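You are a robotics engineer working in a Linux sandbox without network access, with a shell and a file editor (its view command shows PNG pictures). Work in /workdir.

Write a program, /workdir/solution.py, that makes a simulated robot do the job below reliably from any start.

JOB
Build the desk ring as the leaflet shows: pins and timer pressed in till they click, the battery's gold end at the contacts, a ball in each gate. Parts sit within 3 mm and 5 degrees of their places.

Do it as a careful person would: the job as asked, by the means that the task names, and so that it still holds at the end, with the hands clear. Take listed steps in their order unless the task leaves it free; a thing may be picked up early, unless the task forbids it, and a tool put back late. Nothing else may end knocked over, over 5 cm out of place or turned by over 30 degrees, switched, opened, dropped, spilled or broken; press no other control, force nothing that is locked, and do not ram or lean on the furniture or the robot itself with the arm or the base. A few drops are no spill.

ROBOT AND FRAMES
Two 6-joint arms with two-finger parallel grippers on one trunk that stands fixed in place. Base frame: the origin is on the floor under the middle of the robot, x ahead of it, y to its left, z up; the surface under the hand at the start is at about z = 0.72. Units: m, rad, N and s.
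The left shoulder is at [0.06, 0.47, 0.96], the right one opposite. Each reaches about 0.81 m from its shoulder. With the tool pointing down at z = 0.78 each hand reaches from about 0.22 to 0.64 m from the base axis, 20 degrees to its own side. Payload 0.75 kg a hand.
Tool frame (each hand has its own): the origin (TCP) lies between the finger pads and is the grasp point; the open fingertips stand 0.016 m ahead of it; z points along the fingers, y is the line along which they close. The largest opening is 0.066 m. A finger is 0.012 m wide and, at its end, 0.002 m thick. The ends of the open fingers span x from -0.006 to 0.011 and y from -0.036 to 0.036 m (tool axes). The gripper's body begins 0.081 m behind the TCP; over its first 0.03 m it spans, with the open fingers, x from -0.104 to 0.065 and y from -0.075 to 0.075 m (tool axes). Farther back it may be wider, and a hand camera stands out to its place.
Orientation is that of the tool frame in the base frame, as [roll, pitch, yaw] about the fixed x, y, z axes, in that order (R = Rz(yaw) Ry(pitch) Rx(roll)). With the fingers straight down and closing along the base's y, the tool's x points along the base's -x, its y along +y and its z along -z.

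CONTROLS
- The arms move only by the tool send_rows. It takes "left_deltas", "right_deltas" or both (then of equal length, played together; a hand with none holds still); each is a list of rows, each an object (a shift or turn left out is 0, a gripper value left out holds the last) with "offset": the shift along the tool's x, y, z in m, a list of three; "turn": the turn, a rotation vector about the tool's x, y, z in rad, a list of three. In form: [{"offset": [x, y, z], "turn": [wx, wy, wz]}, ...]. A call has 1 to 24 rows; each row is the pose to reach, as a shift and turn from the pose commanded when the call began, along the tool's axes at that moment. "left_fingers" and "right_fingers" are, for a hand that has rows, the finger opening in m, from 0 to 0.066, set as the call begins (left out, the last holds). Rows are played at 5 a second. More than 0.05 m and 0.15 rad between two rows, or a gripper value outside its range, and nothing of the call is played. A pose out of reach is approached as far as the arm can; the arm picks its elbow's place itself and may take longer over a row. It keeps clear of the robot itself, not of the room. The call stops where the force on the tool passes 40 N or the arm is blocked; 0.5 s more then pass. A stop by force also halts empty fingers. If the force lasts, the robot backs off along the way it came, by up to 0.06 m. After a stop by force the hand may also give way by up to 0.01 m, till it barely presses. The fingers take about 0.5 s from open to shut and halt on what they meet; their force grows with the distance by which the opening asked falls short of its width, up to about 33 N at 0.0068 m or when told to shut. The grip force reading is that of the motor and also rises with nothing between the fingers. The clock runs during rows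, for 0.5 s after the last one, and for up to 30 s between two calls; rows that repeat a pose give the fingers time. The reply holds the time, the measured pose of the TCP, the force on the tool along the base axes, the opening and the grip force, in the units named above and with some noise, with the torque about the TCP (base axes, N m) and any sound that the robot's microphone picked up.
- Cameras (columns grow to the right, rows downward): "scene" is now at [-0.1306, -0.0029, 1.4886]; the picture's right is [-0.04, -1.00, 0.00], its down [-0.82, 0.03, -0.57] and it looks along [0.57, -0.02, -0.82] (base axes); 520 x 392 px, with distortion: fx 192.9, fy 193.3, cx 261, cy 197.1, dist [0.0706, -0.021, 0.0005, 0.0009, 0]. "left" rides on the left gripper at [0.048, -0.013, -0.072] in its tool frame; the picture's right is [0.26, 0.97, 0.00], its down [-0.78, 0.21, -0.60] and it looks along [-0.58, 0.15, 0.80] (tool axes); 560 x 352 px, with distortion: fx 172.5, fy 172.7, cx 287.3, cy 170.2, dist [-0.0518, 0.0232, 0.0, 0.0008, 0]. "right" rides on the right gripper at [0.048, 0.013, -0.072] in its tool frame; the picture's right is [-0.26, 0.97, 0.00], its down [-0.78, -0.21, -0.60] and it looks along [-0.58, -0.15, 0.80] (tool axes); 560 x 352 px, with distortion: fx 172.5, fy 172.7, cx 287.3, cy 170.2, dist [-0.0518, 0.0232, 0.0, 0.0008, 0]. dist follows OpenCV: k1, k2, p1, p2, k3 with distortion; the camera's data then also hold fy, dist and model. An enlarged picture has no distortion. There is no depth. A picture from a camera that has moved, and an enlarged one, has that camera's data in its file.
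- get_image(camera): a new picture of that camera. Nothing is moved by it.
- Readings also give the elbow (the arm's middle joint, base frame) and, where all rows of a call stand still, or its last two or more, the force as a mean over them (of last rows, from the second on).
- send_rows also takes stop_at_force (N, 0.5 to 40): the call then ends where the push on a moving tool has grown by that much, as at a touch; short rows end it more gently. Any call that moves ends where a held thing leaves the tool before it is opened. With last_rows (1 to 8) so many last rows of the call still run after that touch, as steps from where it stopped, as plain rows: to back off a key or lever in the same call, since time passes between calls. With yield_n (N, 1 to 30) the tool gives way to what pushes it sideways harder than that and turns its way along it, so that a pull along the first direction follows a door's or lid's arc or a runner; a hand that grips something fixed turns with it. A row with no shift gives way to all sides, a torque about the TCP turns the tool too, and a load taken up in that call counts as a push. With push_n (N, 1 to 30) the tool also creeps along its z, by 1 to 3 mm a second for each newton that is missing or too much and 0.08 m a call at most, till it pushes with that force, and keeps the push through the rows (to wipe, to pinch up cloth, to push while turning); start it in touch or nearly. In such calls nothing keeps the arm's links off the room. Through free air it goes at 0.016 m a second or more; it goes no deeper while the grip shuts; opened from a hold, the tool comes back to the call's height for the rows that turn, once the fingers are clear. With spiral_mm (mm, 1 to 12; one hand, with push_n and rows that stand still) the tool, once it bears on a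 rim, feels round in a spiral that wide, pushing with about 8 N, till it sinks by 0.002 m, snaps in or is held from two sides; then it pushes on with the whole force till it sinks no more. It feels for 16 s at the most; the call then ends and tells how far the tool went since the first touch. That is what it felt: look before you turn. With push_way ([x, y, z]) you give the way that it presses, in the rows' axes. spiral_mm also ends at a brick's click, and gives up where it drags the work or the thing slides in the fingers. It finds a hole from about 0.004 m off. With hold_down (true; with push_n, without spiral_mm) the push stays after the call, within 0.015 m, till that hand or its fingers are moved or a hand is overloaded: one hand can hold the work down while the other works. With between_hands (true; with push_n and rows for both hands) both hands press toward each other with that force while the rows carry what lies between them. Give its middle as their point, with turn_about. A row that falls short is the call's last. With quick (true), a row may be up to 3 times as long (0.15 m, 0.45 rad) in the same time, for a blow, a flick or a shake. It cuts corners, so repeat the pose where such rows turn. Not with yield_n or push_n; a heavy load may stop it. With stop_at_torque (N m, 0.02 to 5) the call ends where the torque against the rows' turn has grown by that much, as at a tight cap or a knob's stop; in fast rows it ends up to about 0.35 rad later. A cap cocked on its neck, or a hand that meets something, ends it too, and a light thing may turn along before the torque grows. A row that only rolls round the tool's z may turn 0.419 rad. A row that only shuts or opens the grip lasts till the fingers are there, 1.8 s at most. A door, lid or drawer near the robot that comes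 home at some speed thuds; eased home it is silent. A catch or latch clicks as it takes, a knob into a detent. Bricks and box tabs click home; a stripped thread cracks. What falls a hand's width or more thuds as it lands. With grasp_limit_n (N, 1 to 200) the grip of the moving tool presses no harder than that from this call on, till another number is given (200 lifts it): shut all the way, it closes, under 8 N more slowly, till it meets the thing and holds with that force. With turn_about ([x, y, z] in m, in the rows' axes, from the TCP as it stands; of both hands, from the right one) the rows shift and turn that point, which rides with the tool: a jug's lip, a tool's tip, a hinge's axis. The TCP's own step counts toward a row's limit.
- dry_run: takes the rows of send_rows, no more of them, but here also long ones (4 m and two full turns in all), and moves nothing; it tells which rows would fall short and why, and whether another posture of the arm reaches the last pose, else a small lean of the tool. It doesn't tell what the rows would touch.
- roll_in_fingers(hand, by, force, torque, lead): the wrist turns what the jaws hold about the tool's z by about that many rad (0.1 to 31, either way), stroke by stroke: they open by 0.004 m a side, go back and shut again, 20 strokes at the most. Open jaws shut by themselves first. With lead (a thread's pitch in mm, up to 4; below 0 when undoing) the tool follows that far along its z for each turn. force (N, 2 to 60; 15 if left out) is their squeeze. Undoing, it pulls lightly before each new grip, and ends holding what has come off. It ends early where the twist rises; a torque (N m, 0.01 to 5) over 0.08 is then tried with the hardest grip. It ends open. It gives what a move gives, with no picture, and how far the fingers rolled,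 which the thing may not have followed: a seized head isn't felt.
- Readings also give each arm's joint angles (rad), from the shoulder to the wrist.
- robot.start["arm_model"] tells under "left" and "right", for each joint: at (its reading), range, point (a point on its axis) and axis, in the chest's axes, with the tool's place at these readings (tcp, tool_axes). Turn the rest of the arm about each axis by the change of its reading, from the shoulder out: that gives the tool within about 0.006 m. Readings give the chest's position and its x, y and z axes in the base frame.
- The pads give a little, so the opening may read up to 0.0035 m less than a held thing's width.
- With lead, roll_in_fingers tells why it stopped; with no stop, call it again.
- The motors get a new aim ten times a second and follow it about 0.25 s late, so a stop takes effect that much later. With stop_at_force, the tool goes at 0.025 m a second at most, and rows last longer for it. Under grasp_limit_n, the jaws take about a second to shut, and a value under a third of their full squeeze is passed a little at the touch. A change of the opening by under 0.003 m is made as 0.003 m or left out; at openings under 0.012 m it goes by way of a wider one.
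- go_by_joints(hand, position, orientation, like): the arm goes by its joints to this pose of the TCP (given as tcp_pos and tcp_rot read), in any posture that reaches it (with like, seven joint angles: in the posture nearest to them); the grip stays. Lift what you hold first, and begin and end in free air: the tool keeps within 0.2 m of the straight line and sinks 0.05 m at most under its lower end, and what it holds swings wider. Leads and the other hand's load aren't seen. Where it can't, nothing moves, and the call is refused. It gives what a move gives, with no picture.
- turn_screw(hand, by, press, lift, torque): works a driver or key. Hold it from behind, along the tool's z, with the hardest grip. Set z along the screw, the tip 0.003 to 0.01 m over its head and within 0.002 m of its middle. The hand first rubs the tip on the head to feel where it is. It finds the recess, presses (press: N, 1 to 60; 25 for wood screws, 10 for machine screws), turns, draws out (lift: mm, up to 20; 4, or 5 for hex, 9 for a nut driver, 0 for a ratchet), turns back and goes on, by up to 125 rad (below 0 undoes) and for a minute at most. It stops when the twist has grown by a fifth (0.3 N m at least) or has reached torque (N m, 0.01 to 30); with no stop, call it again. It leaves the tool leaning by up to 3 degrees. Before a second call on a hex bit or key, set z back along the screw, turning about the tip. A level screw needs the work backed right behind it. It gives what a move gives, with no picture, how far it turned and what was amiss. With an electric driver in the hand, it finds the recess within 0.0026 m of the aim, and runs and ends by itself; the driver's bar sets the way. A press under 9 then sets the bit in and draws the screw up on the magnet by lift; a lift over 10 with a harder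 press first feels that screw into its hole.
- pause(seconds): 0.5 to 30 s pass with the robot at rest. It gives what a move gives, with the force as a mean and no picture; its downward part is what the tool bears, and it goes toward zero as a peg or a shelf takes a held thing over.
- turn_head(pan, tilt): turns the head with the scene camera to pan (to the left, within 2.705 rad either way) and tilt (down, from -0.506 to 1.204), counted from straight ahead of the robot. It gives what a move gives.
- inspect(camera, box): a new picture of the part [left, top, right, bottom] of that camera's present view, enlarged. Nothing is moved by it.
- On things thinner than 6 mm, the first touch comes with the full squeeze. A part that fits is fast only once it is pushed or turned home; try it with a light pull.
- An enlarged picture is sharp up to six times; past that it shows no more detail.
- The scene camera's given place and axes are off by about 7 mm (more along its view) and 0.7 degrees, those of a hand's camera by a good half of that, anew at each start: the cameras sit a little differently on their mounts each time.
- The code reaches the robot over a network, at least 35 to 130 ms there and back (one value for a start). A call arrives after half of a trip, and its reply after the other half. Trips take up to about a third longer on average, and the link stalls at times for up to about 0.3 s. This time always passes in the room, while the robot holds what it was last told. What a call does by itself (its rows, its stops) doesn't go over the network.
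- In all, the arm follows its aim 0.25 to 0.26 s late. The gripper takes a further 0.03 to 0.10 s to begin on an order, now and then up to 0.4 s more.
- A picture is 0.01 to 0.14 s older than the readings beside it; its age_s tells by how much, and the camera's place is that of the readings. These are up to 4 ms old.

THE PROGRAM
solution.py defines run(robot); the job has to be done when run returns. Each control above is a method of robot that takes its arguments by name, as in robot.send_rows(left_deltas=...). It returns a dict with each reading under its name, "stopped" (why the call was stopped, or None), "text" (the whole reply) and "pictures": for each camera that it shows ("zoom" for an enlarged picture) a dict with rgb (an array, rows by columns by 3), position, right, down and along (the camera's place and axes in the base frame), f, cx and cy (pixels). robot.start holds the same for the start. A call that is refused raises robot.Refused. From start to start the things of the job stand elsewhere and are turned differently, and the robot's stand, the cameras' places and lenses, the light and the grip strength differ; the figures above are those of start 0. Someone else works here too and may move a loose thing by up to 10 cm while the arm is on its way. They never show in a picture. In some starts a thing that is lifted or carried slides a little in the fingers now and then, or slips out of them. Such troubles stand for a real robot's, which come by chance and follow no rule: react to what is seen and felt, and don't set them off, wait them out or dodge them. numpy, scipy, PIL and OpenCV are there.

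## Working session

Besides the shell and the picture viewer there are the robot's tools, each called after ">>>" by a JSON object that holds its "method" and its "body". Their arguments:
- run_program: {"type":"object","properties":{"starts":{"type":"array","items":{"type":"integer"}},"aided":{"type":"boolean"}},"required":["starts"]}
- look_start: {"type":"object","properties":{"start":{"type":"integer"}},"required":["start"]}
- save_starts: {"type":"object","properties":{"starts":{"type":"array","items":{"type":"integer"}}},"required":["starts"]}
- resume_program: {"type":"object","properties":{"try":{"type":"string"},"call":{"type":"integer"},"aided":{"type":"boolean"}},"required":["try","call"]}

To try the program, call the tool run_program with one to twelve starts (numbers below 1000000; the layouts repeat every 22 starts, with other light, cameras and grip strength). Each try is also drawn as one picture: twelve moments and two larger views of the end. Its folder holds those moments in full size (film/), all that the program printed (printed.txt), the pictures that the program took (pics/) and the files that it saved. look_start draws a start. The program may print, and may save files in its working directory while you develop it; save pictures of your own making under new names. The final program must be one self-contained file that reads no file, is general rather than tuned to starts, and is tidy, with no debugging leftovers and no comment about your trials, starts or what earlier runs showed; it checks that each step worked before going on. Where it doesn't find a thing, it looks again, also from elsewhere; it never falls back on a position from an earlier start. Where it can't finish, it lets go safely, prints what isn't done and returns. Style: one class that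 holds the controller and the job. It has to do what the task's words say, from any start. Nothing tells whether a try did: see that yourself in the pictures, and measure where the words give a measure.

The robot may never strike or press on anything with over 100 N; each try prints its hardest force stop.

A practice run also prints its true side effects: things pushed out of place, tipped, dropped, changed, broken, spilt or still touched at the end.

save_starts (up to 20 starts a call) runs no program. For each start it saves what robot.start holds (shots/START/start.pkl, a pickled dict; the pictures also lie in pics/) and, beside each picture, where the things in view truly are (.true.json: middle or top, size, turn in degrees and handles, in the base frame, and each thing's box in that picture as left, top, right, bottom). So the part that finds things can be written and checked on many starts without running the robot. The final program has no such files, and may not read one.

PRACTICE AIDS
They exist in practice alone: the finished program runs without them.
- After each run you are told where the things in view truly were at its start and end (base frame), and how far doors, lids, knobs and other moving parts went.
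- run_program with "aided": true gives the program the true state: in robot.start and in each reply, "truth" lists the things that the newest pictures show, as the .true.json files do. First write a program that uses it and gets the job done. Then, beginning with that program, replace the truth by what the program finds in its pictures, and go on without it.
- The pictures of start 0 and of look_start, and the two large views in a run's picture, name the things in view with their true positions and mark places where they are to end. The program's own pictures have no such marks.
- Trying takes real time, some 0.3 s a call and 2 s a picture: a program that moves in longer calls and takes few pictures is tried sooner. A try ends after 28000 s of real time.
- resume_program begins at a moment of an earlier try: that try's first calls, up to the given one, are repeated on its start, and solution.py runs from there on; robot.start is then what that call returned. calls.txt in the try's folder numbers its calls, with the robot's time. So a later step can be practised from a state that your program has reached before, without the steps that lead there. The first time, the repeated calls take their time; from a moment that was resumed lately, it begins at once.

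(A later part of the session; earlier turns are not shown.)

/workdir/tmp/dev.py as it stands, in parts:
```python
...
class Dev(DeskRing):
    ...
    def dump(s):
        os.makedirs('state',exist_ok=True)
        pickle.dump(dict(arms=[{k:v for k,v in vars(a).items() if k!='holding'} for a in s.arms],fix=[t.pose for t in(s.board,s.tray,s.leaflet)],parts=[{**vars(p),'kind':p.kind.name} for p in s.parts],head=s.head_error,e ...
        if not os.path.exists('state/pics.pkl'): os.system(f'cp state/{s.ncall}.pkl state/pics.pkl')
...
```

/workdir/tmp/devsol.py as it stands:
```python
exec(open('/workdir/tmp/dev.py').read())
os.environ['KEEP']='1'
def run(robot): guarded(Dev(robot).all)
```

```bash
cd /workdir && cat vt.py; cat tmp/pins.py
```

```text
"dev tools: load sources, pictures; overlay; fit model parameters"
import glob, json, os, sys, pickle
from PIL import Image
_src=''.join(open(_f).read() for _f in sorted(glob.glob('/workdir/src/[a-y]_*.py')))
open('/workdir/tmp/all.py','w').write(_src); exec(compile(_src,'/workdir/tmp/all.py','exec'))
np.set_printoptions(precision=4,suppress=True,linewidth=170)
def loadpic(f):
    p=json.load(open(f[:-4]+'.json')); p['rgb']=np.array(Image.open(f).convert('RGB')); return p
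def overlay(view,items,scale=2,crop=None,gain=1.0):
    im=np.clip(255*(view.rgb/255.)**(1/gain),0,255).astype(np.uint8)
    im=cv2.resize(im,None,fx=scale,fy=scale,interpolation=cv2.INTER_CUBIC)
    pts=[]
    for k,(shape,pose) in enumerate(items):
        ch,con=outline(view,shape,pose,1500)
        if len(ch)==0: continue
        px=(pixels_of(view,apply(pose,shape.points[ch]))+.5)*scale-.5; pts.append(px)
        for p in px: cv2.circle(im,(int(p[0]*16),int(p[1]*16)),12,[(0,255,255),(255,0,255),(255,255,0),(0,0,255)][k%4],-1,cv2.LINE_AA,4)
    if crop and pts:
        c=(pts[0].min(0)+pts[0].max(0))/2; H,W=im.shape[:2]
        x=int(np.clip(c[0]-crop[0]/2,0,max(0,W-crop[0]))); y=int(np.clip(c[1]-crop[1]/2,0,max(0,H-crop[1])))
        im=im[y:y+crop[1],x:x+crop[0]]
    return im
def sheet(ims,cols,out='/workdir/tmp/m.png',labels=None):
    h=max(i.shape[0] for i in ims); w=max(i.shape[1] for i in ims)
    M=np.zeros((h*((len(ims)+cols-1)//cols),w*cols,3),np.uint8)
    for k,i in enumerate(ims):
        i=np.ascontiguousarray(i)
        if labels: cv2.putText(i,str(labels[k]),(3,14),0,0.45,(255,0,0),1,cv2.LINE_AA)
        M[k//cols*h:k//cols*h+i.shape[0],k%cols*w:k%cols*w+i.shape[1]]=i
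    Image.fromarray(M).save(out)
def fitparams(build,P,free,views,poses,widths=(4,3,2,1.5,1,1),spacing=1.0,sig=3.0,psd=None):
    P=dict(P); P0=dict(P); poses=list(poses); pri=list(poses); n=len(free)
    for width in widths:
        S=make_shape(build(P),spacing)
        dC=[]
        for k in free:
            Q=dict(P); Q[k]+=0.01; dC.append((np.vstack([s[0] for s in build(Q)])*MM-S.corners)/0.01)
        N=n+6*len(views); H=np.eye(N)*1e-3; g=np.zeros(N); rs=[]
        H[:n,:n]=np.eye(n)/sig**2; g[:n]=[(P0[k]-P[k])/sig**2 for k in free]
        for j,(v,X) in enumerate(zip(views,poses)):
            if psd is not None:
                i=slice(n+6*j,n+6*j+6); W=np.diag(1/np.array(psd)**2); H[i,i]+=W; g[i]+=W@difference(pri[j],X)
            ch=outline(v,S,X,1500)[0]; pts=apply(X,S.points[ch])
            at,ac=project_edges(v,S,X,ch); off,w=match_edges(v,at,ac,width)
            sl=np.stack([np.einsum('ij,ij->i',pixels_of(v,pts+1e-5*a)-at,ac) for a in np.eye(3)],1)/1e-5
            J=np.zeros((len(ch),N)); J[:,n+6*j:n+6*j+6]=np.c_[sl,np.cross(pts-X[:3,3],sl)]
            e=S.edges[ch]; a=e[:,0].astype(int); b=e[:,1].astype(int); t=e[:,2:3]
            for k in range(n): J[:,k]=np.einsum('ij,ij->i',(dC[k][a]*(1-t)+dC[k][b]*t)@X[:3,:3].T,sl)
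            tr=w/(1+(off/(.7*width))**2)**2/(0.5*width)**2
            H+=J.T@(J*tr[:,None]); g+=J.T@(tr*off); rs.append(round(float((np.minimum(w*2,1)*np.exp(-.5*(off/.9)**2)).mean()),2))
        d=np.linalg.solve(H,g)
        for k in range(n): P[free[k]]+=d[k]
        poses=[displaced(X,d[n+6*j:n+6*j+6]) for j,X in enumerate(poses)]
    sd=np.sqrt(np.diag(np.linalg.inv(H)))
    print(rs,' '.join(f"{k}={P[k]:.2f}({sd[i]:.2f})" for i,k in enumerate(free)))
    return P,poses
def toolpose(r,h): return frame(Rotation.from_euler('xyz',r[h+'_tcp_rot']).as_matrix(),r[h+'_tcp_pos'])
def plot(series,title='',size=(400,260),line=False):
    im=np.full((size[1],size[0],3),255,np.uint8)
    X=np.concatenate([np.asarray(s[0],float) for s in series]); Y=np.concatenate([np.asarray(s[1],float) for s in series])
    lo=np.array([X.min(),Y.min()]); sp=np.maximum(np.array([X.max(),Y.max()])-lo,1e-9)
    px=lambda x,y:(int(40+(x-lo[0])/sp[0]*(size[0]-50)),int(size[1]-20-(y-lo[1])/sp[1]*(size[1]-35)))
    for k in(0,1):
        st=10**np.floor(np.log10(sp[k]/3)); st*=[1,2,5][int(sp[k]/st>8)+int(sp[k]/st>16)]
        for t in np.arange(np.ceil(lo[k]/st),(lo[k]+sp[k])/st)*st:
            a,b=(px(t,lo[1]),px(t,lo[1]+sp[1])) if k==0 else (px(lo[0],t),px(lo[0]+sp[0],t))
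            cv2.line(im,a,b,(220,220,220)); cv2.putText(im,f'{t:g}',(a[0]-8,a[1]+14) if k==0 else (0,a[1]+3),0,.33,(0,0,0),1,cv2.LINE_AA)
    for (x,y),c in zip(series,itertools.cycle([(0,0,255),(255,0,0),(0,150,0),(200,0,200),(0,170,170),(200,130,0)])):
        P=[px(a,b) for a,b in zip(x,y)]
        for p in P: cv2.circle(im,p,2,c,-1)
        if line: cv2.polylines(im,[np.array(P)],False,c,1)
    cv2.putText(im,title,(45,11),0,.4,(0,0,0),1,cv2.LINE_AA)
    return im
def loadviews(f):
    V=pickle.load(open(f,'rb'))['views']
    for d in V:
        v=Record(**d['view'],hiding=[(make_shape(finger_pair(d['w'][h]/MM,1),100),d['grip'][h]) for h in d['grip']])
        v.tone=cv2.GaussianBlur(v.rgb.astype(np.float32),(0,0),.6); v.maps=None; d['v']=v
    return V
def gam(im,g=1.5): return np.clip(255*(im/255.)**(1/g),0,255).astype(np.uint8)
def loadfit(f):
    d=pickle.load(open(f,'rb')); vs=[]
    for v in d['views']:
        v=Record(**v,maps=None,hiding=[(Record(triangles=t.astype(float),middle=m,radius=r),p) for t,m,r,p in d['hiding']]); v.tone=cv2.GaussianBlur(v.rgb.astype(np.float32),(0,0),.6); vs.append(v)
    d['views']=vs; return d
def showfits(run,ks,cols=2,s=.7):
    d=glob.glob(f'/workdir/runs/{run}*')[0]
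    sheet([cv2.resize(np.array(Image.open(f'{d}/fits/{k:03d}.jpg')),None,fx=s,fy=s,interpolation=cv2.INTER_AREA) for k in ks],cols,labels=ks)
def loadjob(run,n=None):
    "offline controller with the state dumped at call n (the last one before n)"
    d=glob.glob(f'/workdir/runs/{run}*')[0]; ns=sorted(int(f.split('/')[-1][:-4]) for f in glob.glob(d+'/state/[0-9]*.pkl')); n=max(k for k in ns if n is None or k<=n)
    D=pickle.load(open(f'{d}/state/{n}.pkl','rb')); s=DeskRing(Record(start={})); K={k.name:k for k in s.kinds}
    for a,x in zip(s.arms,D['arms']): vars(a).update(x)
    for t,X in zip((s.board,s.tray,s.leaflet),D['fix']): t.pose=X
    s.parts=[Record(**{**p,'kind':K[p['kind']]}) for p in D['parts']]; s.head_error,s.edge=D['head'],D['edge']; s.table=table_map(s.edge,*D['ys'])
    s.last=next((p for p,l in zip(s.parts,D['last']) if l),None); s.update_assembly(); s.K=K; s.dir=d; s.n=n; return s
def surveys(d):
    out=[]; cur=None
    for f in sorted(glob.glob(d+'/pics/*.png'),key=lambda f:int(f.split('/')[-1].split('_')[0])):
        if f.endswith('scene.png'): cur=[f]; out.append(cur)
        elif f.endswith('zoom.png') and cur is not None and json.load(open(f[:-4]+'.json'))['position'][2]>1.3: cur.append(f)
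        else: cur=None
    return [c for c in out if len(c)>3]
def surveyview(s,k):
    c=surveys(s.dir)[k]; pose=s.head_error@told_pose(loadpic(c[0]))
    v=overhead([make_view(loadpic(f),pose) for f in c[1:]],np.array([0.2,-0.68]),np.array([0.95,0.68])); v.rgb=v.tone.clip(0,255).astype(np.uint8); return v
def wrap(a): return (a+np.pi)%(2*np.pi)-np.pi
import sys,glob,re
for d in sorted(sum((glob.glob(f'/workdir/runs/{a}*') for a in sys.argv[1:]),[])):
    L=open(d+'/log.txt').read().split('\n'); leg=None; out=None
    for l in L:
        t=re.sub(r' +',' ',l.split('] ',1)[-1]).strip()
        if 'LEG' in l:
            if out and ('held' in out or 'ins' in out): print(out)
            m=re.search(r'LEG pin (\w)\w+ cost ([\d.]+).* tilt (\d+) w ([\d.]+).* to \[(.*)\]',t); out=f"{d[-2:]} {l.split()[0][1:]} {m[1]}{m[2]} t{m[3]} [{m[5]}]" if m else None
        elif out is None: continue
        elif 'line approach' in t: ap=t.split('[')[1][:-1]
        elif 'line insert' in t: out+=f" ap[{ap}] ins[{t.split('[')[1]} F{t.split('F ')[1].split(' w')[0].split()[-1]}"
        elif '!!' in t: out+=' SP'+('!' if 'out of reach' in t else '')
        elif 'PUT pin seat held' in t: out+=' held['+t.split('[')[1]
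        elif 'PUT pin' in t and 'ins' in out: out+=' put'+t.split('seat ')[1].split('][')[0]+']'
        elif 'TROUBLE' in t and len(out)<200: out+=' TR'
    if out and 'ins' in out: print(out)
```

```bash
cd /workdir && sed -n 420,645p src/i_job.py; cat src/z_run.py; sed -n '/^def ring_pin/,/^def parts_tray/p' solution.py
```

```text
        holes = [self.tray.pose @ nest for nest in kind.nests] if kind.name == 'pin' else []
        return [hole for hole in holes if ground[0][cells(hole[:3, 3])] < TRAY_TOP + 5 * MM]

    def stops(self, parts, ground):
        """Where such parts can be set down on their way; a place that has not helped isn't tried again."""
        kind = parts[0].kind
        tumbled = kind.name != 'pin' and any(part.pose[2, 2] < 0.7 for part in parts)
        waits = [self.board.pose @ wait for wait in kind.waits]
        places = resting_places(self.arms, kind, kind.rests if tumbled else kind.rests[:1], ground)
        return ([place for place in places
                 if all(np.abs(difference(place, old) / np.repeat((0.02, 0.4), 3)).max() > 1 for old in self.visited)]
                + [wait for wait in waits if headroom(ground[2], wait[None], kind.footing)[0] > -MM]
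                + self.free_holes(kind, ground) + self.goals(kind) * (kind.name == 'pin'))

    def goals(self, kind):
        return [shift(0, 0, kind.release) @ self.board.pose @ kind.seats[number] for number in self.open_seats(kind)]

    def fingertips_at(self, points, costs, part):
        """The handiest arm and pose for shut fingertips at one of these points over a part; each point has its cost."""
        ways = np.array([pointing((0, 0, 0), bearing, lean) @ inverse(FINGERTIPS)
                         for bearing in np.arange(24) * np.pi / 12 for lean in np.arange(-4, 9) * 0.12])
        tips, ground = (shift(points)[:, None] @ ways).reshape(-1, 4, 4), self.ground(part)
        costs = np.repeat(costs, len(ways)) + [rate_shut(arm, shift(0, 0, -0.004) @ tips, ground) for arm in self.arms]
        if costs.min() == np.inf:
            raise RuntimeError(f'no hand can get over the {part.kind.name}')
        number, best = np.unravel_index(costs.argmin(), costs.shape)
        return self.arms[number], tips[best]

    def hand_over(self, part, height):
        """The handiest arm and pose for shut fingertips at this height over the top of a part."""
        top = np.r_[apply(part.pose, part.kind.shape.middle)[:2], apply(part.pose, part.kind.shape.corners)[:, 2].max()]
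        return self.fingertips_at([top + height * UP], 0.0, part)

    def examine(self, part):
        """Take a close look at a part that may be in a seat."""
        arm, pose = self.hand_over(part, 0.045)
        self.travel(arm, pose, fingers=0.06)
        self.clicked = False
        self.check_put(arm, part)

    def press(self, part):
        """Push a pin or the timer home with shut fingers, till it clicks or is all the way down."""
        arm, tip = self.hand_over(part, 0)
        self.travel(arm, shift(0, 0, 0.04) @ tip, fingers=0.04)
        before = apply(part.pose, part.kind.shape.middle)
        board = self.measure_fixture(self.board, self.measure_part(arm, part, 0.008))
        seen = apply(part.pose, part.kind.shape.middle)
        tip = shift(seen - before) @ tip
        goal = shift(0, 0, min(apply(board @ part.kind.seats[part.seat], part.kind.shape.middle)[2] - seen[2], 0)) @ tip
        self.approach(arm, shift(0, 0, 0.02) @ tip, shift(0, 0, 0.006) @ tip, step=0.005, fingers=0)
        self.clicked = False
        self.line(arm, tip, step=0.003, push=-2 * UP)
        self.bear_down(arm, goal)
        off = (self.grip(arm) - goal)[:3, 3]
        aside = np.linalg.norm(off[:2])
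        self.line(arm, shift(0, 0, 0.045) @ tip)
        if not self.clicked and (aside > SLID_OFF or off[2] + 0.3 * aside > 3 * MM):
            raise RuntimeError(f'the {part.kind.name} did not click')
        self.mark_home(part)

    # ------------------------------------------------------------ the board

    def in_the_way(self, goal):
        """The things that the board would meet, or that lie on it, as it slides to a pose."""
        way = difference(goal, self.board.pose)
        passed = [inverse(displaced(self.board.pose, way * share)) for share in (0.25, 0.5, 0.75, 1)]
        return [thing for thing in self.things(self.board) if thing.seat is None
                and any(np.abs(apply(back @ thing.pose, thing.kind.footing)[:, :2]).max(1).min() < 0.128
                        for back in passed)]

    def clear_away(self, part, board_pose):
        """Put a part where it stays handy, away from the finished ring at its present place and at another."""
        kind, ring = part.kind, []
        for pose in (self.board.pose, board_pose):
            ring.append(Record(kind=self.board.kind, pose=shift(0, 0, 4 * MM) @ pose))
            ring += [Record(kind=other, pose=pose @ seat) for other in self.kinds for seat in other.seats]
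        ground = ground_of(self.table, self.things() + ring)
        rests = [max(kind.rests, key=lambda rest: ((rest @ kind.turns)[:, 2, :3] @ part.pose[2, :3]).max())]
        places = resting_places(self.arms, kind, rests, ground) + self.free_holes(kind, ground)
        taking = grip_table(self.arms, kind, [part.pose], self.ground_under(part)).costs
        costs = (taking + 2 * grip_table(self.arms, kind, places, ground).costs).min((1, 2)) if places else np.inf
        if np.min(costs) == np.inf:
            raise RuntimeError(f'no hand can take the {kind.name} out of the way')
        self.carry([part], [places[costs.argmin()]])

    def slide_board(self, ahead):
        """One step toward having the board square to the table, with its middle this far ahead."""
        square = np.round(heading(self.board.pose) / (np.pi / 2)) * np.pi / 2
        goals = [shift(ahead, self.board.pose[1, 3] + aside, BOARD_TOP) @ about('z', yaw)
                 for aside in (0, -0.015, 0.015, -0.03, 0.03) for yaw in (square, heading(self.board.pose))]
        goal = min(goals, key=lambda goal: sum(9 if thing.kind.grips is None else 1 for thing in self.in_the_way(goal)))
        for thing in self.in_the_way(goal):
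            if thing.kind.grips is not None:
                return self.clear_away(thing, goal)
        here = grip_table(self.arms, self.board.kind, [self.board.pose], self.ground())
        there = grip_table(self.arms, self.board.kind, [goal], ground_of(self.table, []))
        costs = (here.costs + there.costs)[0]
        if costs.min() == np.inf:
            raise RuntimeError('no hand can move the board')
        a, g = np.unravel_index(costs.argmin(), costs.shape)
        arm, hold, opening = self.arms[a], self.board.kind.grips.poses[g], here.openings[0, a, g]
        self.travel(arm, shift(0, 0, HOVER) @ self.board.pose @ hold, fingers=0.066)
        self.reach_for(arm, self.measure_fixture(self.board, [self.look(arm)]) @ hold, opening)
        self.measure_fixture(self.board, [self.look(arm)])
        self.close_on(arm, self.board.kind.grips.widths[g], opening)
        hold = inverse(self.board.pose) @ self.grip(arm)
        self.line(arm, goal @ hold, step=0.008, push=3.5 * unit((goal - self.board.pose)[:3, 3]))
        self.set_fixture(self.board, self.grip(arm) @ inverse(hold))
        self.let_go(arm, opening)
        self.measure_fixture(self.board, [self.look(arm)])
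        if self.board.pose[0, 3] > ahead + 0.015:
            raise RuntimeError('the board has not come all the way')

    # ------------------------------------------------------------ the job

    def advance(self, kind):
        """Do the next thing that this step of the leaflet needs."""
        near = np.clip(0.41, self.edge + 0.106, self.edge + 0.122)
        aboard = [part for part in self.parts if part.seat is None and self.fixture_under(part.pose) is self.board]
        unsure = [part for part in aboard if not part.examined]
        strays = [part for part in aboard if part.kind is not kind]
        if unsure:
            self.examine(unsure[0])
        elif self.board.pose[0, 3] > near + 0.015 and self.troubles % 4 < 3:
            self.slide_board(near)
        elif strays:
            self.clear_away(strays[0], self.board.pose)
        elif self.open_seats(kind) and not self.loose(kind):
            self.look_for(kind)
        elif self.open_seats(kind):
            self.carry(self.loose(kind), self.goals(kind))
        else:
            self.press(next(part for part in self.seated(kind) if not part.home))

    def look_for(self, kind):
        """Look again with the head's camera, then from above each side of the table; each trouble changes the order."""
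        self.survey()
        lookouts = list(itertools.product((0.3, 0.48), self.arms))
        for number in range(self.troubles, self.troubles + len(lookouts)):
            if not self.loose(kind):
                self.scan(*lookouts[number % len(lookouts)])
        if not self.loose(kind):
            raise RuntimeError(f'a {kind.name} is nowhere to be seen')

    def undone(self):
        return [kind for kind in self.kinds if sum(part.home for part in self.seated(kind)) < len(kind.seats)]

    def dispose(self, arm, kind):
        """Go on with a part that is still in a hand: to its seat, else back to where it lay or to a free place."""
        part, ground, square = arm.holding, self.ground(), not self.held_askew(arm)
        arm.tries += 1
        self.set_fingers(arm, 0)
        self.check_grasp(arm)
        goals = self.goals(kind) if part.kind is kind else []
        free = resting_places(self.arms, part.kind, part.kind.rests[:1], ground) + self.free_holes(part.kind, ground)
        for poses in (goals * (square and arm.sure and arm.tries < 3), [arm.origin] * (square and arm.tries < 4),
                      free, [arm.origin], goals):
            costs = [self.rate_turns(arm, pose, ground)[0].min() for pose in poses]
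            if min(costs, default=np.inf) < np.inf and arm.tries < 6:
                return self.put(arm, poses[np.argmin(costs)])
        return self.lower(arm)

    def progress(self):
        return sum(part.home + (part.seat is not None) for part in self.parts)

    def build(self):
        """Work through the leaflet; after a trouble and at the end, look the table over and go on from there."""
        look_again, best, steps = self.table is None, 0, 0
        while steps < MOST_STEPS and self.troubles < MOST_TROUBLES:
            steps += 1
            try:
                full = [arm for arm in self.arms if arm.holding]
                raw = [arm for arm in self.arms if not arm.calibrated]
                if full:
                    self.dispose(full[0], self.undone()[0])
                elif look_again:
                    self.survey()
                    look_again = False
                elif not self.undone():
                    return
                elif raw:
                    self.calibrate(raw)
                else:
                    self.advance(self.undone()[0])
                    look_again = not self.undone()
            except TROUBLES as trouble:
                self.note(trouble)
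                look_again = True
            if self.progress() > best:
                best, steps, self.troubles, self.visited = self.progress(), 0, 0, []
                for arm in self.arms:
                    arm.mishaps = []

    def note(self, trouble):
        """Shun the hand pose in which a trouble came; if troubles keep coming, distrust the arm's calibration."""
        print(f'Looking again: {trouble}.')
        self.troubles += 1
        for arm in self.arms:
            if not arm.parked:
                arm.mishaps.append(self.grip(arm))
                arm.calibrated &= self.troubles % 5 > 0

    def lower(self, arm):
        """Set what a hand holds straight down on what is below it."""
        part, grip = arm.holding, self.grip(arm)
        room = headroom(self.ground()[2], (grip @ inverse(arm.hold))[None], part.kind.footing)[0]
        self.line(arm, shift(0, 0, -room) @ grip, push=-UP)
        part.pose, part.examined = self.grip(arm) @ inverse(arm.hold), False
        self.let_go(arm, self.opening(arm) + 0.012)

    def finish(self):
        """Leave the hands empty and clear, and tell what isn't done."""
        for arm in self.arms:
            for _ in range(6):
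                with suppress(*TROUBLES):
                    if arm.holding:
                        self.dispose(arm, None)
        for arm in self.arms:
            with suppress(*TROUBLES):
                self.park(arm)
        names = ', '.join(kind.name for kind in self.undone())
        print(f'Not done: {names}.' if names else 'The desk ring is built.')


def run(robot):
    job = DeskRing(robot)
    job.build()
    job.finish()
def ring_pin():
    body = lathe([(2.2, 0), (3.85, 2.3), (3.85, 17.3), (7.95, 17.3), (7.95, 31.7), (7, 32.8)], 'black')
    pinches = [((0, 0, 24.5), ACROSS, 15.6, 0), ((0, 0, 28.5), ACROSS, 15.6, 0.3),
               ((0, 0, 16.35), UP, 32.7, 2), ((0, 0, 7), ACROSS, 7.7, 4)]
    return make_kind('pin', 'black', [body], CORNERS @ shift(0, 0.034, -0.0099), pinches,
                     about('z', np.arange(24) * np.pi / 12), (0, 0, 22), [about('y', np.pi / 2), about('y', np.pi)],
                     reach=4, entry=[(0, 0, 20)], release=8 * MM,
                     nests=[shift(np.array([*hole, 2.7]) * MM) for hole in TRAY_PINS])


def lap_timer():
    solids = [box(-22.8, 22.8, -17.8, 17.8, 7.5, 22.6, 'purple'),
              decal(rectangle(-18.2, 18.2, -4.1, 8.8, 22.65), 'black'),
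              decal(rectangle(-19.5, 19.5, 11.9, 15.9, 22.65), 'white')]
    solids += [box(-9, end, y - 0.4, y + 0.4, 0, 7.5, 'steel') for end, y in ((9.3, 8.85), (1.1, -9.2))]
    pinches = [((0, 0, 16), ACROSS, 36, 0), ((0, 0, 16), ALONG, 46, 0.1)]
    return make_kind('timer', 'purple', solids, [shift(0, 0.0316, 0.0023)], pinches, centre=(0, 0, 15),
                     entry=[(0, 0, 11)], nests=shift(0.075, -0.025, 0.012) @ about('z', np.arange(4) * np.pi / 2))


def battery_pack():
    seven = ((-17.5, 6.6), (-17.5, 5.4), (-14.2, 5.4), (-15.9, 2.6), (-16.5, -0.3), (-14.9, -0.3), (-14.4, 2.6),
             (-12.7, 5.4), (-12.7, 6.6))
    four = (-6.4, 6.6), (-9.5, 2.1), (-9.5, 1.1), (-6.4, 1.1), (-6.4, -0.3), (-4.9, -0.3), (-4.9, 6.6)
    volt = (-0.8, 6.6), (1.7, -0.3), (3.3, -0.3), (5.7, 6.6), (4.3, 6.6), (2.5, 1), (0.7, 6.6)
    solids = [box(-23.9, 11.3, -12.8, 12.8, 0, 17.3, 'blue'), box(11.3, 23.9, -12.8, 12.8, 0, 17.3, 'gold')]
    solids += [decal([(x, y, 18) for x, y in sign], 'white') for sign in (seven, four, volt)]
    pinches = [((0, 0, z), axis, width, 0.1 * (z - 9))
               for axis, width in ((ACROSS, 26), (ALONG, 48)) for z in (9, 14.5)]
    return make_kind('battery', 'blue', solids, [shift(0, -0.0339, 0)], pinches, entry=[(0, 0, 11)], release=1.5 * MM)


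def runner_ball():
    """A ball has one grip; its turns give all the ways of coming at it."""
    body = lathe([(8.03 * np.sin(a), -8.03 * np.cos(a)) for a in np.linspace(0.1, np.pi - 0.1, 12)], 'steel')
    turns = [about('z', a * DEG) @ about('y', b * DEG) @ about('x', c * DEG)
             for a in np.arange(48) * 7.5 for b in (-45, *range(-30, 31, 10)) for c in (-12, 0, 12)]
    kind = make_kind('ball', 'steel', [body], SIDES[1::2] @ shift(0, 0, 0.0279), [((0, 0, 0), ACROSS, 16, 0)], turns,
                     rests=AS_IT_IS, reach=3, entry=[(0, 0, 14)], release=2 * MM)
    straight = kind.grips.poses[:, 2, 2] < -0.999
    kind.grips = Record(**{key: values[straight][:1] for key, values in vars(kind.grips).items()})
    return kind


def ring_board():
    """Its x points to the battery's contacts, its y to the timer; it is gripped by the socket or the battery's well."""
    solids = [box(-122, 122, -122, 122, -14, 0, 'wood')]
    for k, colour in enumerate(('black', 'orange') * 2):
        solids += [moved(solid, about('z', k * np.pi / 2))
                   for solid in (box(-11, 11, 91, 103, 0, 6, colour), decal(circle(4, 0.02, 100.5, 100.5), 'black'))]
    solids += [box(-18, 18, 14, 49.5, 0, 9.8, 'slate'), decal(rectangle(-15.1, 15.1, 45.8, 49.4, 9.85), 'white'),
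               decal(rectangle(-10, 10, 39.1, 41.6, 9.85), 'black'),
               decal(rectangle(-9.8, 2.1, 21.1, 23.7, 9.85), 'black')]
    walls = ((0, 0), (0, 7.7), (1.15, 7.7), (4, 6.4), (4, 0))
    solids += [loft([rectangle(-28.7 + i, 28.7 - i, -51.6 + i, -16.2 - i, z) for i, z in walls], 'black', caps=False)]
    solids += [box(28.7, 37.8, y, y + 7.8, 0, 6.6, 'gold') for y in (-44.7, -30.9)]
    pinches = [((0, 31.8, 7.5), ALONG, 36, 0.2), ((0, 31.8, 7.5), ACROSS, 35.5, 0.2),
               ((0, -33.9, 6.5), ACROSS, 35.4, 0)]
    return make_kind('board', 'wood', solids, pinches=pinches, centre=(0, 0, 0), rests=AS_IT_IS, reach=2.5)


def parts_tray():
```

```bash
cd /workdir && cat src/h_control.py
```

```text
HOVER, SLID_OFF, FINGERTIPS = 0.06, 6 * MM, shift(0, 0, 15.5 * MM)
MOST_STEPS, MOST_TROUBLES = 40, 11
PRESSED = 'pin', 'timer'
SEATING_PUSH = {'coil block': 5, 'gate block': 5, 'grey curve': 5, 'green curve': 5, 'pin': 2, 'timer': 12}
TROUBLES = RuntimeError, ValueError, IndexError, cv2.error
SEAT_PLAY = {'pin': (4.5 * MM, 0.25), 'battery': (3 * MM, 4 * DEG), 'ball': (2.5 * MM, np.inf)}
CALIBRATION_VIEWS = ((-0.1, 0.12, 0.16, 0.8, 0.15), (-0.02, 0.16, 0.13, 1.7, 0.3), (-0.12, 0.03, 0.13, -0.1, 0.2),
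                     (-0.08, 0.1, 0.14, 3.2, -0.25), (-0.06, 0.08, 0.12, 1.0, 0.3), (-0.1, 0.1, 0.13, 0.3, 0.1))


class DeskRing:
    """The controller of both arms and the job."""

    def __init__(self, robot):
        self.robot, self.reply, self.clicked = robot, robot.start, False
        self.arms = [Record(name=name, sign=sign, shoulder=np.array([0.06, -0.47 * sign, 0.96]), error=np.zeros(9),
                            aim=None, in_step=False, camera=None, camera_known=False, calibrated=False, parked=False,
                            holding=None, hold=None, square_hold=None, sure=True, origin=None, tries=0, mishaps=[])
                     for name, sign in (('right', 1), ('left', -1))]
        *fixtures, self.kinds = make_kit()
        self.board, self.tray, self.leaflet = (Record(kind=kind, pose=None, seat=None) for kind in fixtures)
        self.parts, self.visited, self.assembly, self.troubles = [], [], self.board.kind.shape, 0
        self.head_error = self.edge = self.table = self.last = None

    # ------------------------------------------------------------ the robot

    def call(self, control, **arguments):
        try:
            reply = getattr(self.robot, control)(**arguments)
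        except self.robot.Refused as refusal:
            raise RuntimeError(f'{control} was refused: {refusal}') from refusal
        self.reply = {**self.reply, **reply}
        self.clicked |= 'snap' in reply['text'] or 'click' in reply['text']
        return reply

    def read_tool(self, arm):
        turned = Rotation.from_euler('xyz', self.reply[arm.name + '_tcp_rot']).as_matrix()
        return frame(turned, self.reply[arm.name + '_tcp_pos'])

    def joints(self, arm):
        return joints_at(arm, self.read_tool(arm))

    def grip(self, arm):
        return grip_at(arm, self.joints(arm))

    def opening(self, arm):
        return self.reply[arm.name + '_gripper_width']

    def swing(self, arm, joints):
        """Go by the joints; after that the arm's aim is known again."""
        tool = tool_at(arm, joints)
        self.call('go_by_joints', hand=arm.name, position=tool[:3, 3].tolist(),
                  orientation=Rotation.from_matrix(tool[:3, :3]).as_euler('xyz').tolist(),
                  like=np.insert(joints, 2, 0).tolist())
        arm.aim, arm.in_step = joints, True

    def send(self, arm, aims, fingers=None, **options):
        """Play joint aims as rows, with more rows between those that are far apart. Tells why it was stopped."""
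        queue = []
        for before, aim in zip([arm.aim] + aims, aims):
            tools = tool_at(arm, np.linspace(before, aim, 7))
            steps = np.linalg.norm([difference(*pair).reshape(2, 3) for pair in zip(tools, tools[1:])], axis=2).max(0)
            count = int(max(*6 * steps / (0.045, 0.14), np.abs(aim - before).max() / 0.14)) + 1
            queue += list(np.linspace(before, aim, count + 1)[1:])
        while queue:
            batch, queue = queue[:24], queue[24:]
            rows = inverse(tool_at(arm, arm.aim)) @ tool_at(arm, np.array(batch))
            deltas = [{'offset': row[:3, 3].tolist(), 'turn': turn_of(row).tolist()} for row in rows]
            order = {arm.name + '_deltas': deltas}
            if fingers is not None:
                order[arm.name + '_fingers'], fingers = float(np.clip(fingers, 0, 0.066)), None
            stopped = self.call('send_rows', **order, **options)['stopped']
            arm.aim, arm.parked = batch[-1], False
            if stopped or options:
                arm.aim, arm.in_step = self.joints(arm) - friction_lag(self.joints(arm), 0), False
            if options and not stopped:
                self.swing(arm, arm.aim)
            if stopped:
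                return stopped
        return None

    def follow(self, arm, path, push=None, fingers=None, load=(0, 0, 0)):
        """Take the joints along a path, aiming past their friction; push is a force to end with, load one to keep."""
        path = np.array([self.joints(arm), *path])
        ways = np.clip(np.gradient(path, axis=0) * len(path) / 0.002, -1, 1)
        aims = [joints + give(arm, joints, load) - friction_lag(joints, way) for joints, way in zip(path, ways)]
        if push is not None:
            pushed = pushing(arm, path[-1], push)
            aims += [(aims[-1] + pushed) / 2, pushed]
        stopped = self.send(arm, aims + aims[-1:], fingers)
        if stopped and push is None:
            raise RuntimeError(f'the {arm.name} arm was {stopped}')

    def line(self, arm, *goals, step=0.02, **options):
        """Move the grip straight from pose to pose, by steps of this length."""
        path = []
        for start, goal in zip((self.grip(arm), *goals), goals):
            way = difference(goal, start)
            count = int(max(np.linalg.norm(way[:3]) / step, np.linalg.norm(way[3:]) / 0.1)) + 1
            path += [joints_for(arm, displaced(start, way * k / count)) for k in range(1, count + 1)]
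        self.follow(arm, path, **options)

    def set_fingers(self, arm, opening):
        """Open or shut the fingers with the arm at ease; a stop halts them, so they are told once more."""
        for _ in range(2):
            at_ease = self.joints(arm) - friction_lag(self.joints(arm), 0)
            if opening and np.abs(arm.aim - at_ease).max() > 0.03:
                self.send(arm, list(np.linspace(arm.aim, at_ease, 5)[1:]))
            if not self.send(arm, [at_ease] * 4, opening):
                return

    def bear_down(self, arm, goal):
        """Push straight down toward a grip pose, harder and harder, till there is a click or the hand slides off."""
        for force in range(4, 33, 4):
            off = (self.grip(arm) - goal)[:3, 3]
            if self.clicked or self.reply[arm.name + '_contact_force'][2] > 32 or np.linalg.norm(off[:2]) > SLID_OFF:
                return
            if self.send(arm, [pushing(arm, joints_for(arm, shift(off * (-0.7, -0.7, 0.5)) @ goal), -force * UP)] * 3):
                return

    def travel(self, arm, goal, fingers=None):
        """Go to a grip pose by the joints, with the shoulder raised enough to pass over everything."""
        for other in self.arms:
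            if other is not arm:
                self.park(other)
        if self.grip(arm)[2, 3] < TABLE + 0.07:
            self.line(arm, drawn_back(self.grip(arm), HOVER))
        start, end = self.joints(arm), joints_for(arm, goal)
        body = [HAND_BODY, *fingers_at(np.array([0.02, 0.066]))]
        if arm.holding:
            body.append(apply(inverse(arm.hold), arm.holding.kind.footing))
        heights, shares = self.ground()[12], np.linspace(0, 1, 41)
        for lift in (0, 0.06, 0.12, 0.2, 0.3, 0.45, 0.7):
            path = start + np.outer(shares, end - start)
            path[:, 1] -= np.interp(shares, (0, 0.2, 0.8, 1), (0, lift, lift, 0))
            room = headroom(heights, grip_at(arm, path), np.vstack(body))
            wanted = np.interp(shares, (0, 0.2, 0.8, 1), (room[0], 0.03, 0.03, room[-1])).clip(None, 0.03)
            if (room > wanted - 0.008).all():
                break
        self.follow(arm, path[[8, 32, 40]], fingers=fingers)
        aside = np.linalg.norm((self.grip(arm) - goal)[:2, 3])
        if aside > 3.5 * MM or np.abs(self.joints(arm) - end).max() > 0.025 or not arm.in_step:
            self.swing(arm, end - friction_lag(end, 0))

    def park(self, arm):
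        """Take a hand out of the other's way and out of the head's view."""
        if not arm.parked:
            goal = pointing((0.3, -0.6 * arm.sign, 1.03), 0)
            arm.parked = True
            if self.table is None:
                self.swing(arm, joints_for(arm, goal))
            else:
                self.travel(arm, goal)
            arm.parked = True

    # ------------------------------------------------------------ cameras

    def look(self, arm, around=None, radius=0.0):
        """A picture from a hand, enlarged round a point if one is given."""
        if around is None:
            picture = self.call('get_image', camera=arm.name)['pictures'][arm.name]
        else:
            wide = make_view(self.robot.start['pictures'][arm.name], self.grip(arm) @ arm.camera)
            at = pixels_of(wide, around + radius * np.r_[np.eye(3), -np.eye(3)])
            half = min(max((np.ptp(at, axis=0) / wide.size).max() / 2, 1 / 9), 0.5) * wide.size
            middle = np.clip((at.min(0) + at.max(0)) / 2, half, wide.size - half)
            part = [int(v) for v in np.r_[middle - half, middle + half]]
            picture = self.call('inspect', camera=arm.name, box=part)['pictures']['zoom']
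        grip = self.grip(arm)
        fingers = make_shape(finger_pair(self.opening(arm) / MM, 1), 100)
        return make_view(picture, grip @ arm.camera, [(fingers, grip)])

    def calibrate_camera(self, arm):
        """Find where the camera sits on the hand from the outline of the open fingers."""
        picture = self.call('get_image', camera=arm.name)['pictures'][arm.name]
        told = inverse(self.read_tool(arm) @ PAD_OFFSET) @ told_pose(picture)
        tips = make_shape(finger_pair(self.opening(arm) / MM, root=-34), 0.7)
        keep = tips.points[:, 2] > -0.03
        tips = Record(**{**vars(tips), 'points': tips.points[keep], 'tangents': tips.tangents[keep],
                         'sharp': tips.sharp[keep] & False, 'normals': [n[keep] for n in tips.normals]})
        arm.camera = told
        views = [make_view(picture, told), self.look(arm, apply(self.grip(arm), (0, 0, 0.005)), 0.045)]
        views[1].pose, views[1].hiding = told, []
        start = search(views[0], tips, [np.eye(4)], lattice(0.013, 0.011, 0.014, step=MM))[0]
        found = fit(views, tips, start, [0.005] * 3 + [0.4 * DEG] * 3, (6, 4, 3, 3, 2, 2, 1.5, 1, 1, 1))
        arm.camera = inverse(found.pose) @ told
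        arm.camera_known = found.quality > 0.85

    def calibrate_arm(self, arm):
        """Find how far the joints are off their readings, by looking at the board from several postures."""
        shape, middle, sightings, arm.error = self.assembly, shift(self.assembly.middle), [], np.zeros(9)
        if arm.camera is None:
            self.calibrate_camera(arm)

        def misfit(error):
            misses = [root @ difference(grip_at(arm, joints, error) @ seen @ middle, self.board.pose @ middle) / 3
                      for joints, seen, root in sightings]
            return np.r_[np.ravel(misses), error / (0.025, 0.004, 0.004, 0.04, 0.03, 0.06, 0.016, 0.016, 0.003)]

        for ahead, aside, height, bearing, lean in CALIBRATION_VIEWS:
            goal = pointing(self.board.pose[:3, 3] + (ahead, -arm.sign * aside, height), arm.sign * bearing, lean)
            while leeway(joints_for(arm, goal)) < 0:
                goal = shift(0.02 * (arm.shoulder - goal[:3, 3]) * (1, 1, 0)) @ goal
            self.travel(arm, goal, fingers=0.066)
            if not arm.camera_known:
                self.calibrate_camera(arm)
            view, = behind([self.look(arm)], self.things(self.board, self.leaflet))
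            reach = 0.012 if sightings else 0.055
            starts = search(view, shape, self.board.pose @ about('z', np.arange(-3, 4) * 2 * DEG),
                            lattice(reach, reach, 0, step=3 * MM))
            found = max((fit([view], shape, start, [0.02] * 3 + [0.08] * 3, (8, 6, 4, 4, 3, 2, 1.5, 1, 1))
                         for start in starts[:2]), key=lambda found: found.quality)
            if arm.camera_known and found.quality > 0.55:
                root = np.linalg.cholesky(found.knowledge).T
                sightings.append((self.joints(arm), inverse(self.grip(arm)) @ found.pose, root))
                arm.error = least_squares(misfit, arm.error, x_scale=0.01, loss='soft_l1').x
            if len(sightings) >= 4 and np.abs(misfit(arm.error)).mean() < 2:
                return
        arm.error = np.zeros(9)
        raise RuntimeError(f'the {arm.name} hand does not see the board well')
```

```bash
cd /workdir && cmp solution.py tmp/solution_043.py && cmp solution.py runs/043_start310/solution.py && cat > tmp/checksol.py <<'EOF'
import json
import numpy as np
def run(robot):
    seen = {}
    def note(r):
        t = r.get('truth') or []
        if isinstance(t, dict):
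            t = sum((v if isinstance(v, list) else [v] for v in t.values()), [])
        for x in t:
            seen[json.dumps({k: v for k, v in x.items() if 'box' not in k})] = x
    r = robot.get_image(camera='scene'); note(r)
    p = r['pictures']['scene']
    board = next(x for x in seen.values() if 'board' in json.dumps(x))
    m = np.array(board['middle'])
    for dx in (-0.08, 0.08):
        for dy in (-0.08, 0.08):
            d = m + (dx, dy, 0.01) - p['position']
            u = p['cx'] + p['f'] * d @ p['right'] / (d @ p['along']); v = p['cy'] + p['f'] * d @ p['down'] / (d @ p['along'])
            note(robot.inspect(camera='scene', box=[int(u - 44), int(v - 33), int(u + 44), int(v + 33)]))
    json.dump(list(seen.values()), open('end_truth.json', 'w'))
    print(len(seen), 'things')
EOF
cp tmp/checksol.py solution.py; for d in runs/042_* runs/043_*; do echo $d $(tail -1 $d/calls.txt); done; head -c 600 shots/0/pics/*scene*.true.json 2>/dev/null || ls shots | head
```

```text
runs/042_start136 544 1002.0 s inspect
runs/042_start140 520 961.2 s inspect
runs/042_start146 528 960.4 s inspect
runs/042_start20 481 869.8 s inspect
runs/042_start21 699 1311.0 s inspect
runs/043_start203 440 759.0 s inspect
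runs/043_start310 556 1043.0 s inspect
runs/043_start415 496 909.0 s inspect
runs/043_start522 504 934.4 s inspect
runs/043_start608 522 958.6 s inspect
{"time_s": 0.0, "things": [{"name": "ring board", "centre": [0.513, -0.058, 0.732], "size": [0.244, 0.244, 0.024], "yaw": -88.0, "tilt": 0, "foot_top_z": [0.72, 0.744], "box": [244, 160, 295, 200]}, {"name": "coil block", "centre": [0.663, -0.323, 0.743], "size": [0.074, 0.036, 0.047], "yaw": -24.0, "tilt": 0, "foot_top_z": [0.72, 0.767], "box": [309, 148, 318, 163]}, {"name": "gate block", "centre": [0.507, -0.302, 0.735], "size": [0.074, 0.042, 0.029], "yaw": -94.0, "tilt": 0, "foot_top_z": [0.72, 0.749], "box": [307, 173, 322, 182]}, {"name": "coil block", "centre": [0.492, -0.413, 0.743], 
```

```bash
cd /workdir && sed -i "s/board\['middle'\]/board['centre']/" tmp/checksol.py && python - <<'EOF'
s=open('/workdir/tmp/checksol.py').read()
s=s.replace("t = sum((v if isinstance(v, list) else [v] for v in t.values()), [])","t = t.get('things', [])")
open('/workdir/tmp/checksol.py','w').write(s)
EOF
grep -n "truth" tmp/dev.py tmp/devsol.py | head; cp tmp/checksol.py solution.py
```

```text
(no output)
```

>>> {"method": "resume_program", "body": {"try": "043_start310", "call": 556, "aided": true}}

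```text
start 310: the program ran to its end; ended at 1044 s after 5 calls; force stops 0; side effects: none; picture: runs/044_start310/film.png
truly, at the start (base frame, m): ring board middle [0.571, 0.113, 0.732], turned -84.0 degrees; coil block middle [0.658, -0.129, 0.743], turned -78.0 degrees; gate block middle [0.589, -0.332, 0.735], turned 153.0 degrees; coil block middle [0.711, -0.238, 0.743], turned -49.0 degrees; gate block middle [0.588, -0.161, 0.735], turned -95.0 degrees; grey ring curve middle [0.395, 0.384, 0.734], turned 56.0 degrees; green ring curve middle [0.556, 0.35, 0.734], turned 113.0 degrees; grey ring curve middle [0.761, 0.387, 0.734], turned -35.0 degrees; green ring curve middle [0.615, 0.543, 0.734], turned -164.0 degrees; runner ball middle [0.364, -0.065, 0.728], turned 61.0 degrees; runner ball middle [0.37, -0.196, 0.728], turned -152.0 degrees; battery pack middle [0.376, 0.1, 0.729], turned 107.0 degrees; ring pin middle [0.397, 0.031, 0.728], turned 127.0 degrees; ring pin middle [0.478, -0.147, 0.74], turned -92.0 degrees; ring pin middle [0.476, -0.195, 0.74], turned -92.0 degrees; ring pin middle [0.597, -0.261, 0.728], turned -79.0 degrees
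truly, at the end (base frame, m): ring board middle [0.456, 0.117, 0.732], turned -89.0 degrees; coil block middle [0.553, 0.119, 0.757], turned -89.0 degrees; gate block middle [0.458, 0.02, 0.748], turned -179.0 degrees; coil block middle [0.359, 0.115, 0.757], turned -88.0 degrees; gate block middle [0.454, 0.214, 0.749], turned 1.0 degrees; grey ring curve middle [0.538, 0.037, 0.748], turned -134.0 degrees; green ring curve middle [0.536, 0.199, 0.748], turned -44.0 degrees; grey ring curve middle [0.374, 0.196, 0.748], turned 46.0 degrees; green ring curve middle [0.377, 0.035, 0.748], turned 136.0 degrees; runner ball middle [0.458, 0.02, 0.76], turned -173.0 degrees; runner ball middle [0.454, 0.214, 0.76], turned 0.0 degrees; battery pack middle [0.421, 0.117, 0.743], turned -89.0 degrees; ring pin middle [0.555, 0.219, 0.742], turned 43.0 degrees; ring pin middle [0.357, 0.015, 0.742], turned 142.0 degrees; ring pin middle [0.558, 0.018, 0.742], turned -151.0 degrees; ring pin middle [0.354, 0.216, 0.742], turned 136.0 degrees
16 things
```

```bash
cd /workdir && cat tmp/dev.py | head -120; ls runs/041*/ | head -20; grep -n -i "snap\|click" runs/041_start*/log.txt | cut -c1-260 | head -12
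```

```text
# dev wrapper: logs calls, fits and poses
import glob,pickle,time,sys,os,traceback,resource,functools
os.environ['OMP_NUM_THREADS']='1'
_src=''.join(open(f).read() for f in sorted(glob.glob('/workdir/src/[a-y]_*.py')))
open('all.py','w').write(_src); exec(compile(_src,os.path.abspath('all.py'),'exec'))
cv2.setNumThreads(1)
np.set_printoptions(precision=1,suppress=True,linewidth=200)
LOG=open('log.txt','w'); JOB=[None]; NF=[0]
def log(*a): print(f'[{JOB[0].ncall} {time.process_time():.0f}s]',*a,file=LOG,flush=True)
def d6(a,b,mid=np.zeros(3)):
    e=difference(a@shift(mid),b@shift(mid)); return f'{e[:3]*1e3}{e[3:]/DEG}'
def snap(views,shape,pose,tag):
    v=views[0]; im=np.clip(255*(v.rgb/255.)**(1/1.3),0,255).astype(np.uint8); im=cv2.resize(im,None,fx=2,fy=2,interpolation=cv2.INTER_CUBIC)
    ch=outline(v,shape,pose,500)[0]
    if len(ch):
        for p in (pixels_of(v,apply(pose,shape.points[ch]))+.5)*2-.5: cv2.circle(im,(int(p[0]*16),int(p[1]*16)),16,(0,255,255),-1,cv2.LINE_AA,4)
    os.makedirs('fits',exist_ok=True); cv2.imwrite(f'fits/{tag}.jpg',im[...,::-1],[1,80])
_refind=refind
def refind(views,shape,guess,*a,**k):
    f=_refind(views,shape,guess,*a,**k); j=JOB[0]; NF[0]+=1
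    name=next((q.name for q in j.kinds+[j.tray.kind] if q.shape is shape),'board'); who=sys._getframe(1).f_code.co_name[8:]
    log(f'  fit#{NF[0]} {who} {name} q{f.quality:.2f} n{f.count}',d6(f.pose,guess,shape.middle))
    if who!='neighbours':
        snap(views,shape,f.pose,f'{NF[0]:03d}')
        if os.environ.get('KEEP') or f.quality<.7: pickle.dump(dict(views=[{x:y for x,y in vars(v).items() if x not in('tone','maps','hiding')} for v in views],hiding=[(s.triangles.astype(np.float32),s.middle,s.radius,p) for s,p in views[0].hiding],name=name,guess=guess,a=a,k=k,pose=f.pose,home=[(p.kind.name,p.seat) for p in j.parts if p.home]),open(f'fits/{NF[0]:03d}.pkl','wb'))
    return f
_next=next_leg
def next_leg(*a):
    l=_next(*a)
    if l:
        G=l.part.pose@l.turn@l.hold
        log(f'LEG {l.part.kind.name} {l.arm.name} cost {l.cost:.1f} from {l.part.pose[:3,3]*1e3} tilt {np.arccos(-G[2,2].clip(-1,1))/DEG:.0f} w {l.width*1e3:.1f} hold {l.hold[:3,3]*1e3} skew {turn_of(l.skew)/DEG} to {l.to[:3,3]*1e3}')
    return l
class Dev(DeskRing):
    ncall=0
    def __init__(s,robot): JOB[0]=s; super().__init__(robot)
    def call(s,control,**k):
        r=super().call(control,**k); s.ncall+=1
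        extra=[l.replace('the commanded pose is now the measured one','CM').replace('it sank and bears again, or is held from two sides','SANK').replace('tool went since the first touch','') for l in r['text'].split('\n') if not l.startswith(('time','left_','right_','chest','head pan','left joints','right joints','stops so far'))]
        if r.get('stopped') or extra and control not in('inspect','get_image'): log('  !!',control,bool(r.get('stopped')),' / '.join(extra)[:400])
        return r
    def line(s,arm,*g,**k):
        super().line(arm,*g,**k); log('  line',sys._getframe(1).f_code.co_name,d6(s.grip(arm),g[-1]),'F',np.array(s.reply[arm.name+'_contact_force']),f'w{s.opening(arm)*1e3:.1f}',k.get('push',''))
    def send(s,arm,*a,**k):
        r=super().send(arm,*a,**k); f=sys._getframe(1)
        if f.f_code.co_name=='bear_down': log('  bear',f.f_locals['force'],d6(s.grip(arm),f.f_locals['goal']),'F',np.array(s.reply[arm.name+'_contact_force']))
        return r
    def pin_in_hole(s,arm,pose):
        old=s.seat_at; s.seat_at=lambda k,X,a:(s.report(Record(kind=k,pose=X,seat='held')),old(k,X,a))[1]
        try: return super().pin_in_hole(arm,pose)
        finally: del s.seat_at
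    def travel(s,arm,g,**k):
        super().travel(arm,g,**k); log('  travel',arm.name,g[:3,3]*1e3,d6(s.grip(arm),g))
    def calibrate_camera(s,arm): super().calibrate_camera(arm); log('cam',arm.name,arm.camera_known)
    def calibrate_arm(s,arm): super().calibrate_arm(arm); log('arm',arm.name,arm.error*1e3)
    def survey(s):
        super().survey(); log('SURVEY edge',round(s.edge,3),'board',s.board.pose[:2,3]*1e3,round(heading(s.board.pose)/DEG),'missing',[k.name for k in s.kinds if s.missing(k)],[(p.kind.name[:4],*np.round(p.pose[:3,3]*1e3).astype(int).tolist()) for p in s.parts if not p.home and p.pose is not None])
    def note(s,t): log('TROUBLE',t,'' if isinstance(t,RuntimeError) else traceback.format_exc()); print(s.ncall,end=' '); super().note(t)
    def all(s): s.build(); s.finish()
    def advance(s,kind):
        s.dump(); super().advance(kind)
    def check_put(s,arm,part):
        old=s.mark_home; s.mark_home=lambda p:(s.report(p),old(p))
        try: super().check_put(arm,part)
        finally: del s.mark_home
        if not part.home: s.report(part)
    def report(s,p):
        S=min((s.board.pose@x@t for x in p.kind.seats for t in p.kind.turns[:24]),key=lambda X:np.linalg.norm(difference(X,p.pose)*[1,1,1,.01,.01,.01]))
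        log('PUT',p.kind.name,'seat',p.seat,d6(p.pose,S,p.kind.shape.middle))
    def dump(s):
        os.makedirs('state',exist_ok=True)
        pickle.dump(dict(arms=[{k:v for k,v in vars(a).items() if k!='holding'} for a in s.arms],fix=[t.pose for t in(s.board,s.tray,s.leaflet)],parts=[{**vars(p),'kind':p.kind.name} for p in s.parts],head=s.head_error,edge=s.edge,ys=np.flatnonzero(s.table[700]>=np.float32(TABLE))[[0,-1]]*MM+MAP_CORNER[1],last=[p is s.last for p in s.parts],pics={k:{**v,'rgb':v['rgb']*0} for k,v in s.robot.start['pictures'].items()} if not os.path.exists('state/pics.pkl') else None),open(f'state/{s.ncall}.pkl','wb'))
        if not os.path.exists('state/pics.pkl'): os.system(f'cp state/{s.ncall}.pkl state/pics.pkl')
    def load(s,run,n):
        D=pickle.load(open(f'/workdir/runs/{run}/state/{n}.pkl','rb')); K={k.name:k for k in s.kinds}
        for a,d in zip(s.arms,D['arms']): vars(a).update(d)
        for t,X in zip((s.board,s.tray,s.leaflet),D['fix']): t.pose=X
        s.parts=[Record(**{**p,'kind':K[p['kind']]}) for p in D['parts']]; s.head_error,s.edge=D['head'],D['edge']; s.table=table_map(s.edge,*D['ys'])
        s.last=next((p for p,l in zip(s.parts,D['last']) if l),None); s.update_assembly(); s.ncall=n
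        s.robot.start['pictures']=pickle.load(open(f'/workdir/runs/{run}/state/pics.pkl','rb'))['pics']
def guarded(f):
    try: f()
    except Exception: log(traceback.format_exc()); print(traceback.format_exc()[-200:])
    j=JOB[0]; print('calls',j.ncall,'cpu',round(time.process_time()),'MB',resource.getrusage(0).ru_maxrss//1024,'undone',[k.name for k in j.undone()])
runs/041_start1000/:
all.py
calls.txt
film
film.png
fits
log.txt
pics
printed.txt
solution.py
state

runs/041_start123456/:
all.py
calls.txt
film
film.png
fits
log.txt
pics
runs/041_start1000/log.txt:306:[350 127s]   !! send_rows False heard: snap
runs/041_start1000/log.txt:316:[360 129s]   !! send_rows False heard: snap
runs/041_start1000/log.txt:326:[369 130s]   !! send_rows False heard: snap
runs/041_start1000/log.txt:338:[381 131s]   !! send_rows False heard: snap
runs/041_start1000/log.txt:353:[396 132s]   !! send_rows False heard: snap
runs/041_start123456/log.txt:335:[368 130s]   !! send_rows False heard: snap
runs/041_start123456/log.txt:345:[379 131s]   !! send_rows False heard: snap
runs/041_start123456/log.txt:354:[387 132s]   !! send_rows False heard: snap
runs/041_start123456/log.txt:364:[396 134s]   !! send_rows False heard: snap
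runs/041_start123456/log.txt:398:[426 138s]   !! send_rows False heard: snap
runs/041_start5003/log.txt:349:[411 156s]   !! send_rows False heard: snap
runs/041_start5003/log.txt:359:[420 157s]   !! send_rows False heard: snap
```

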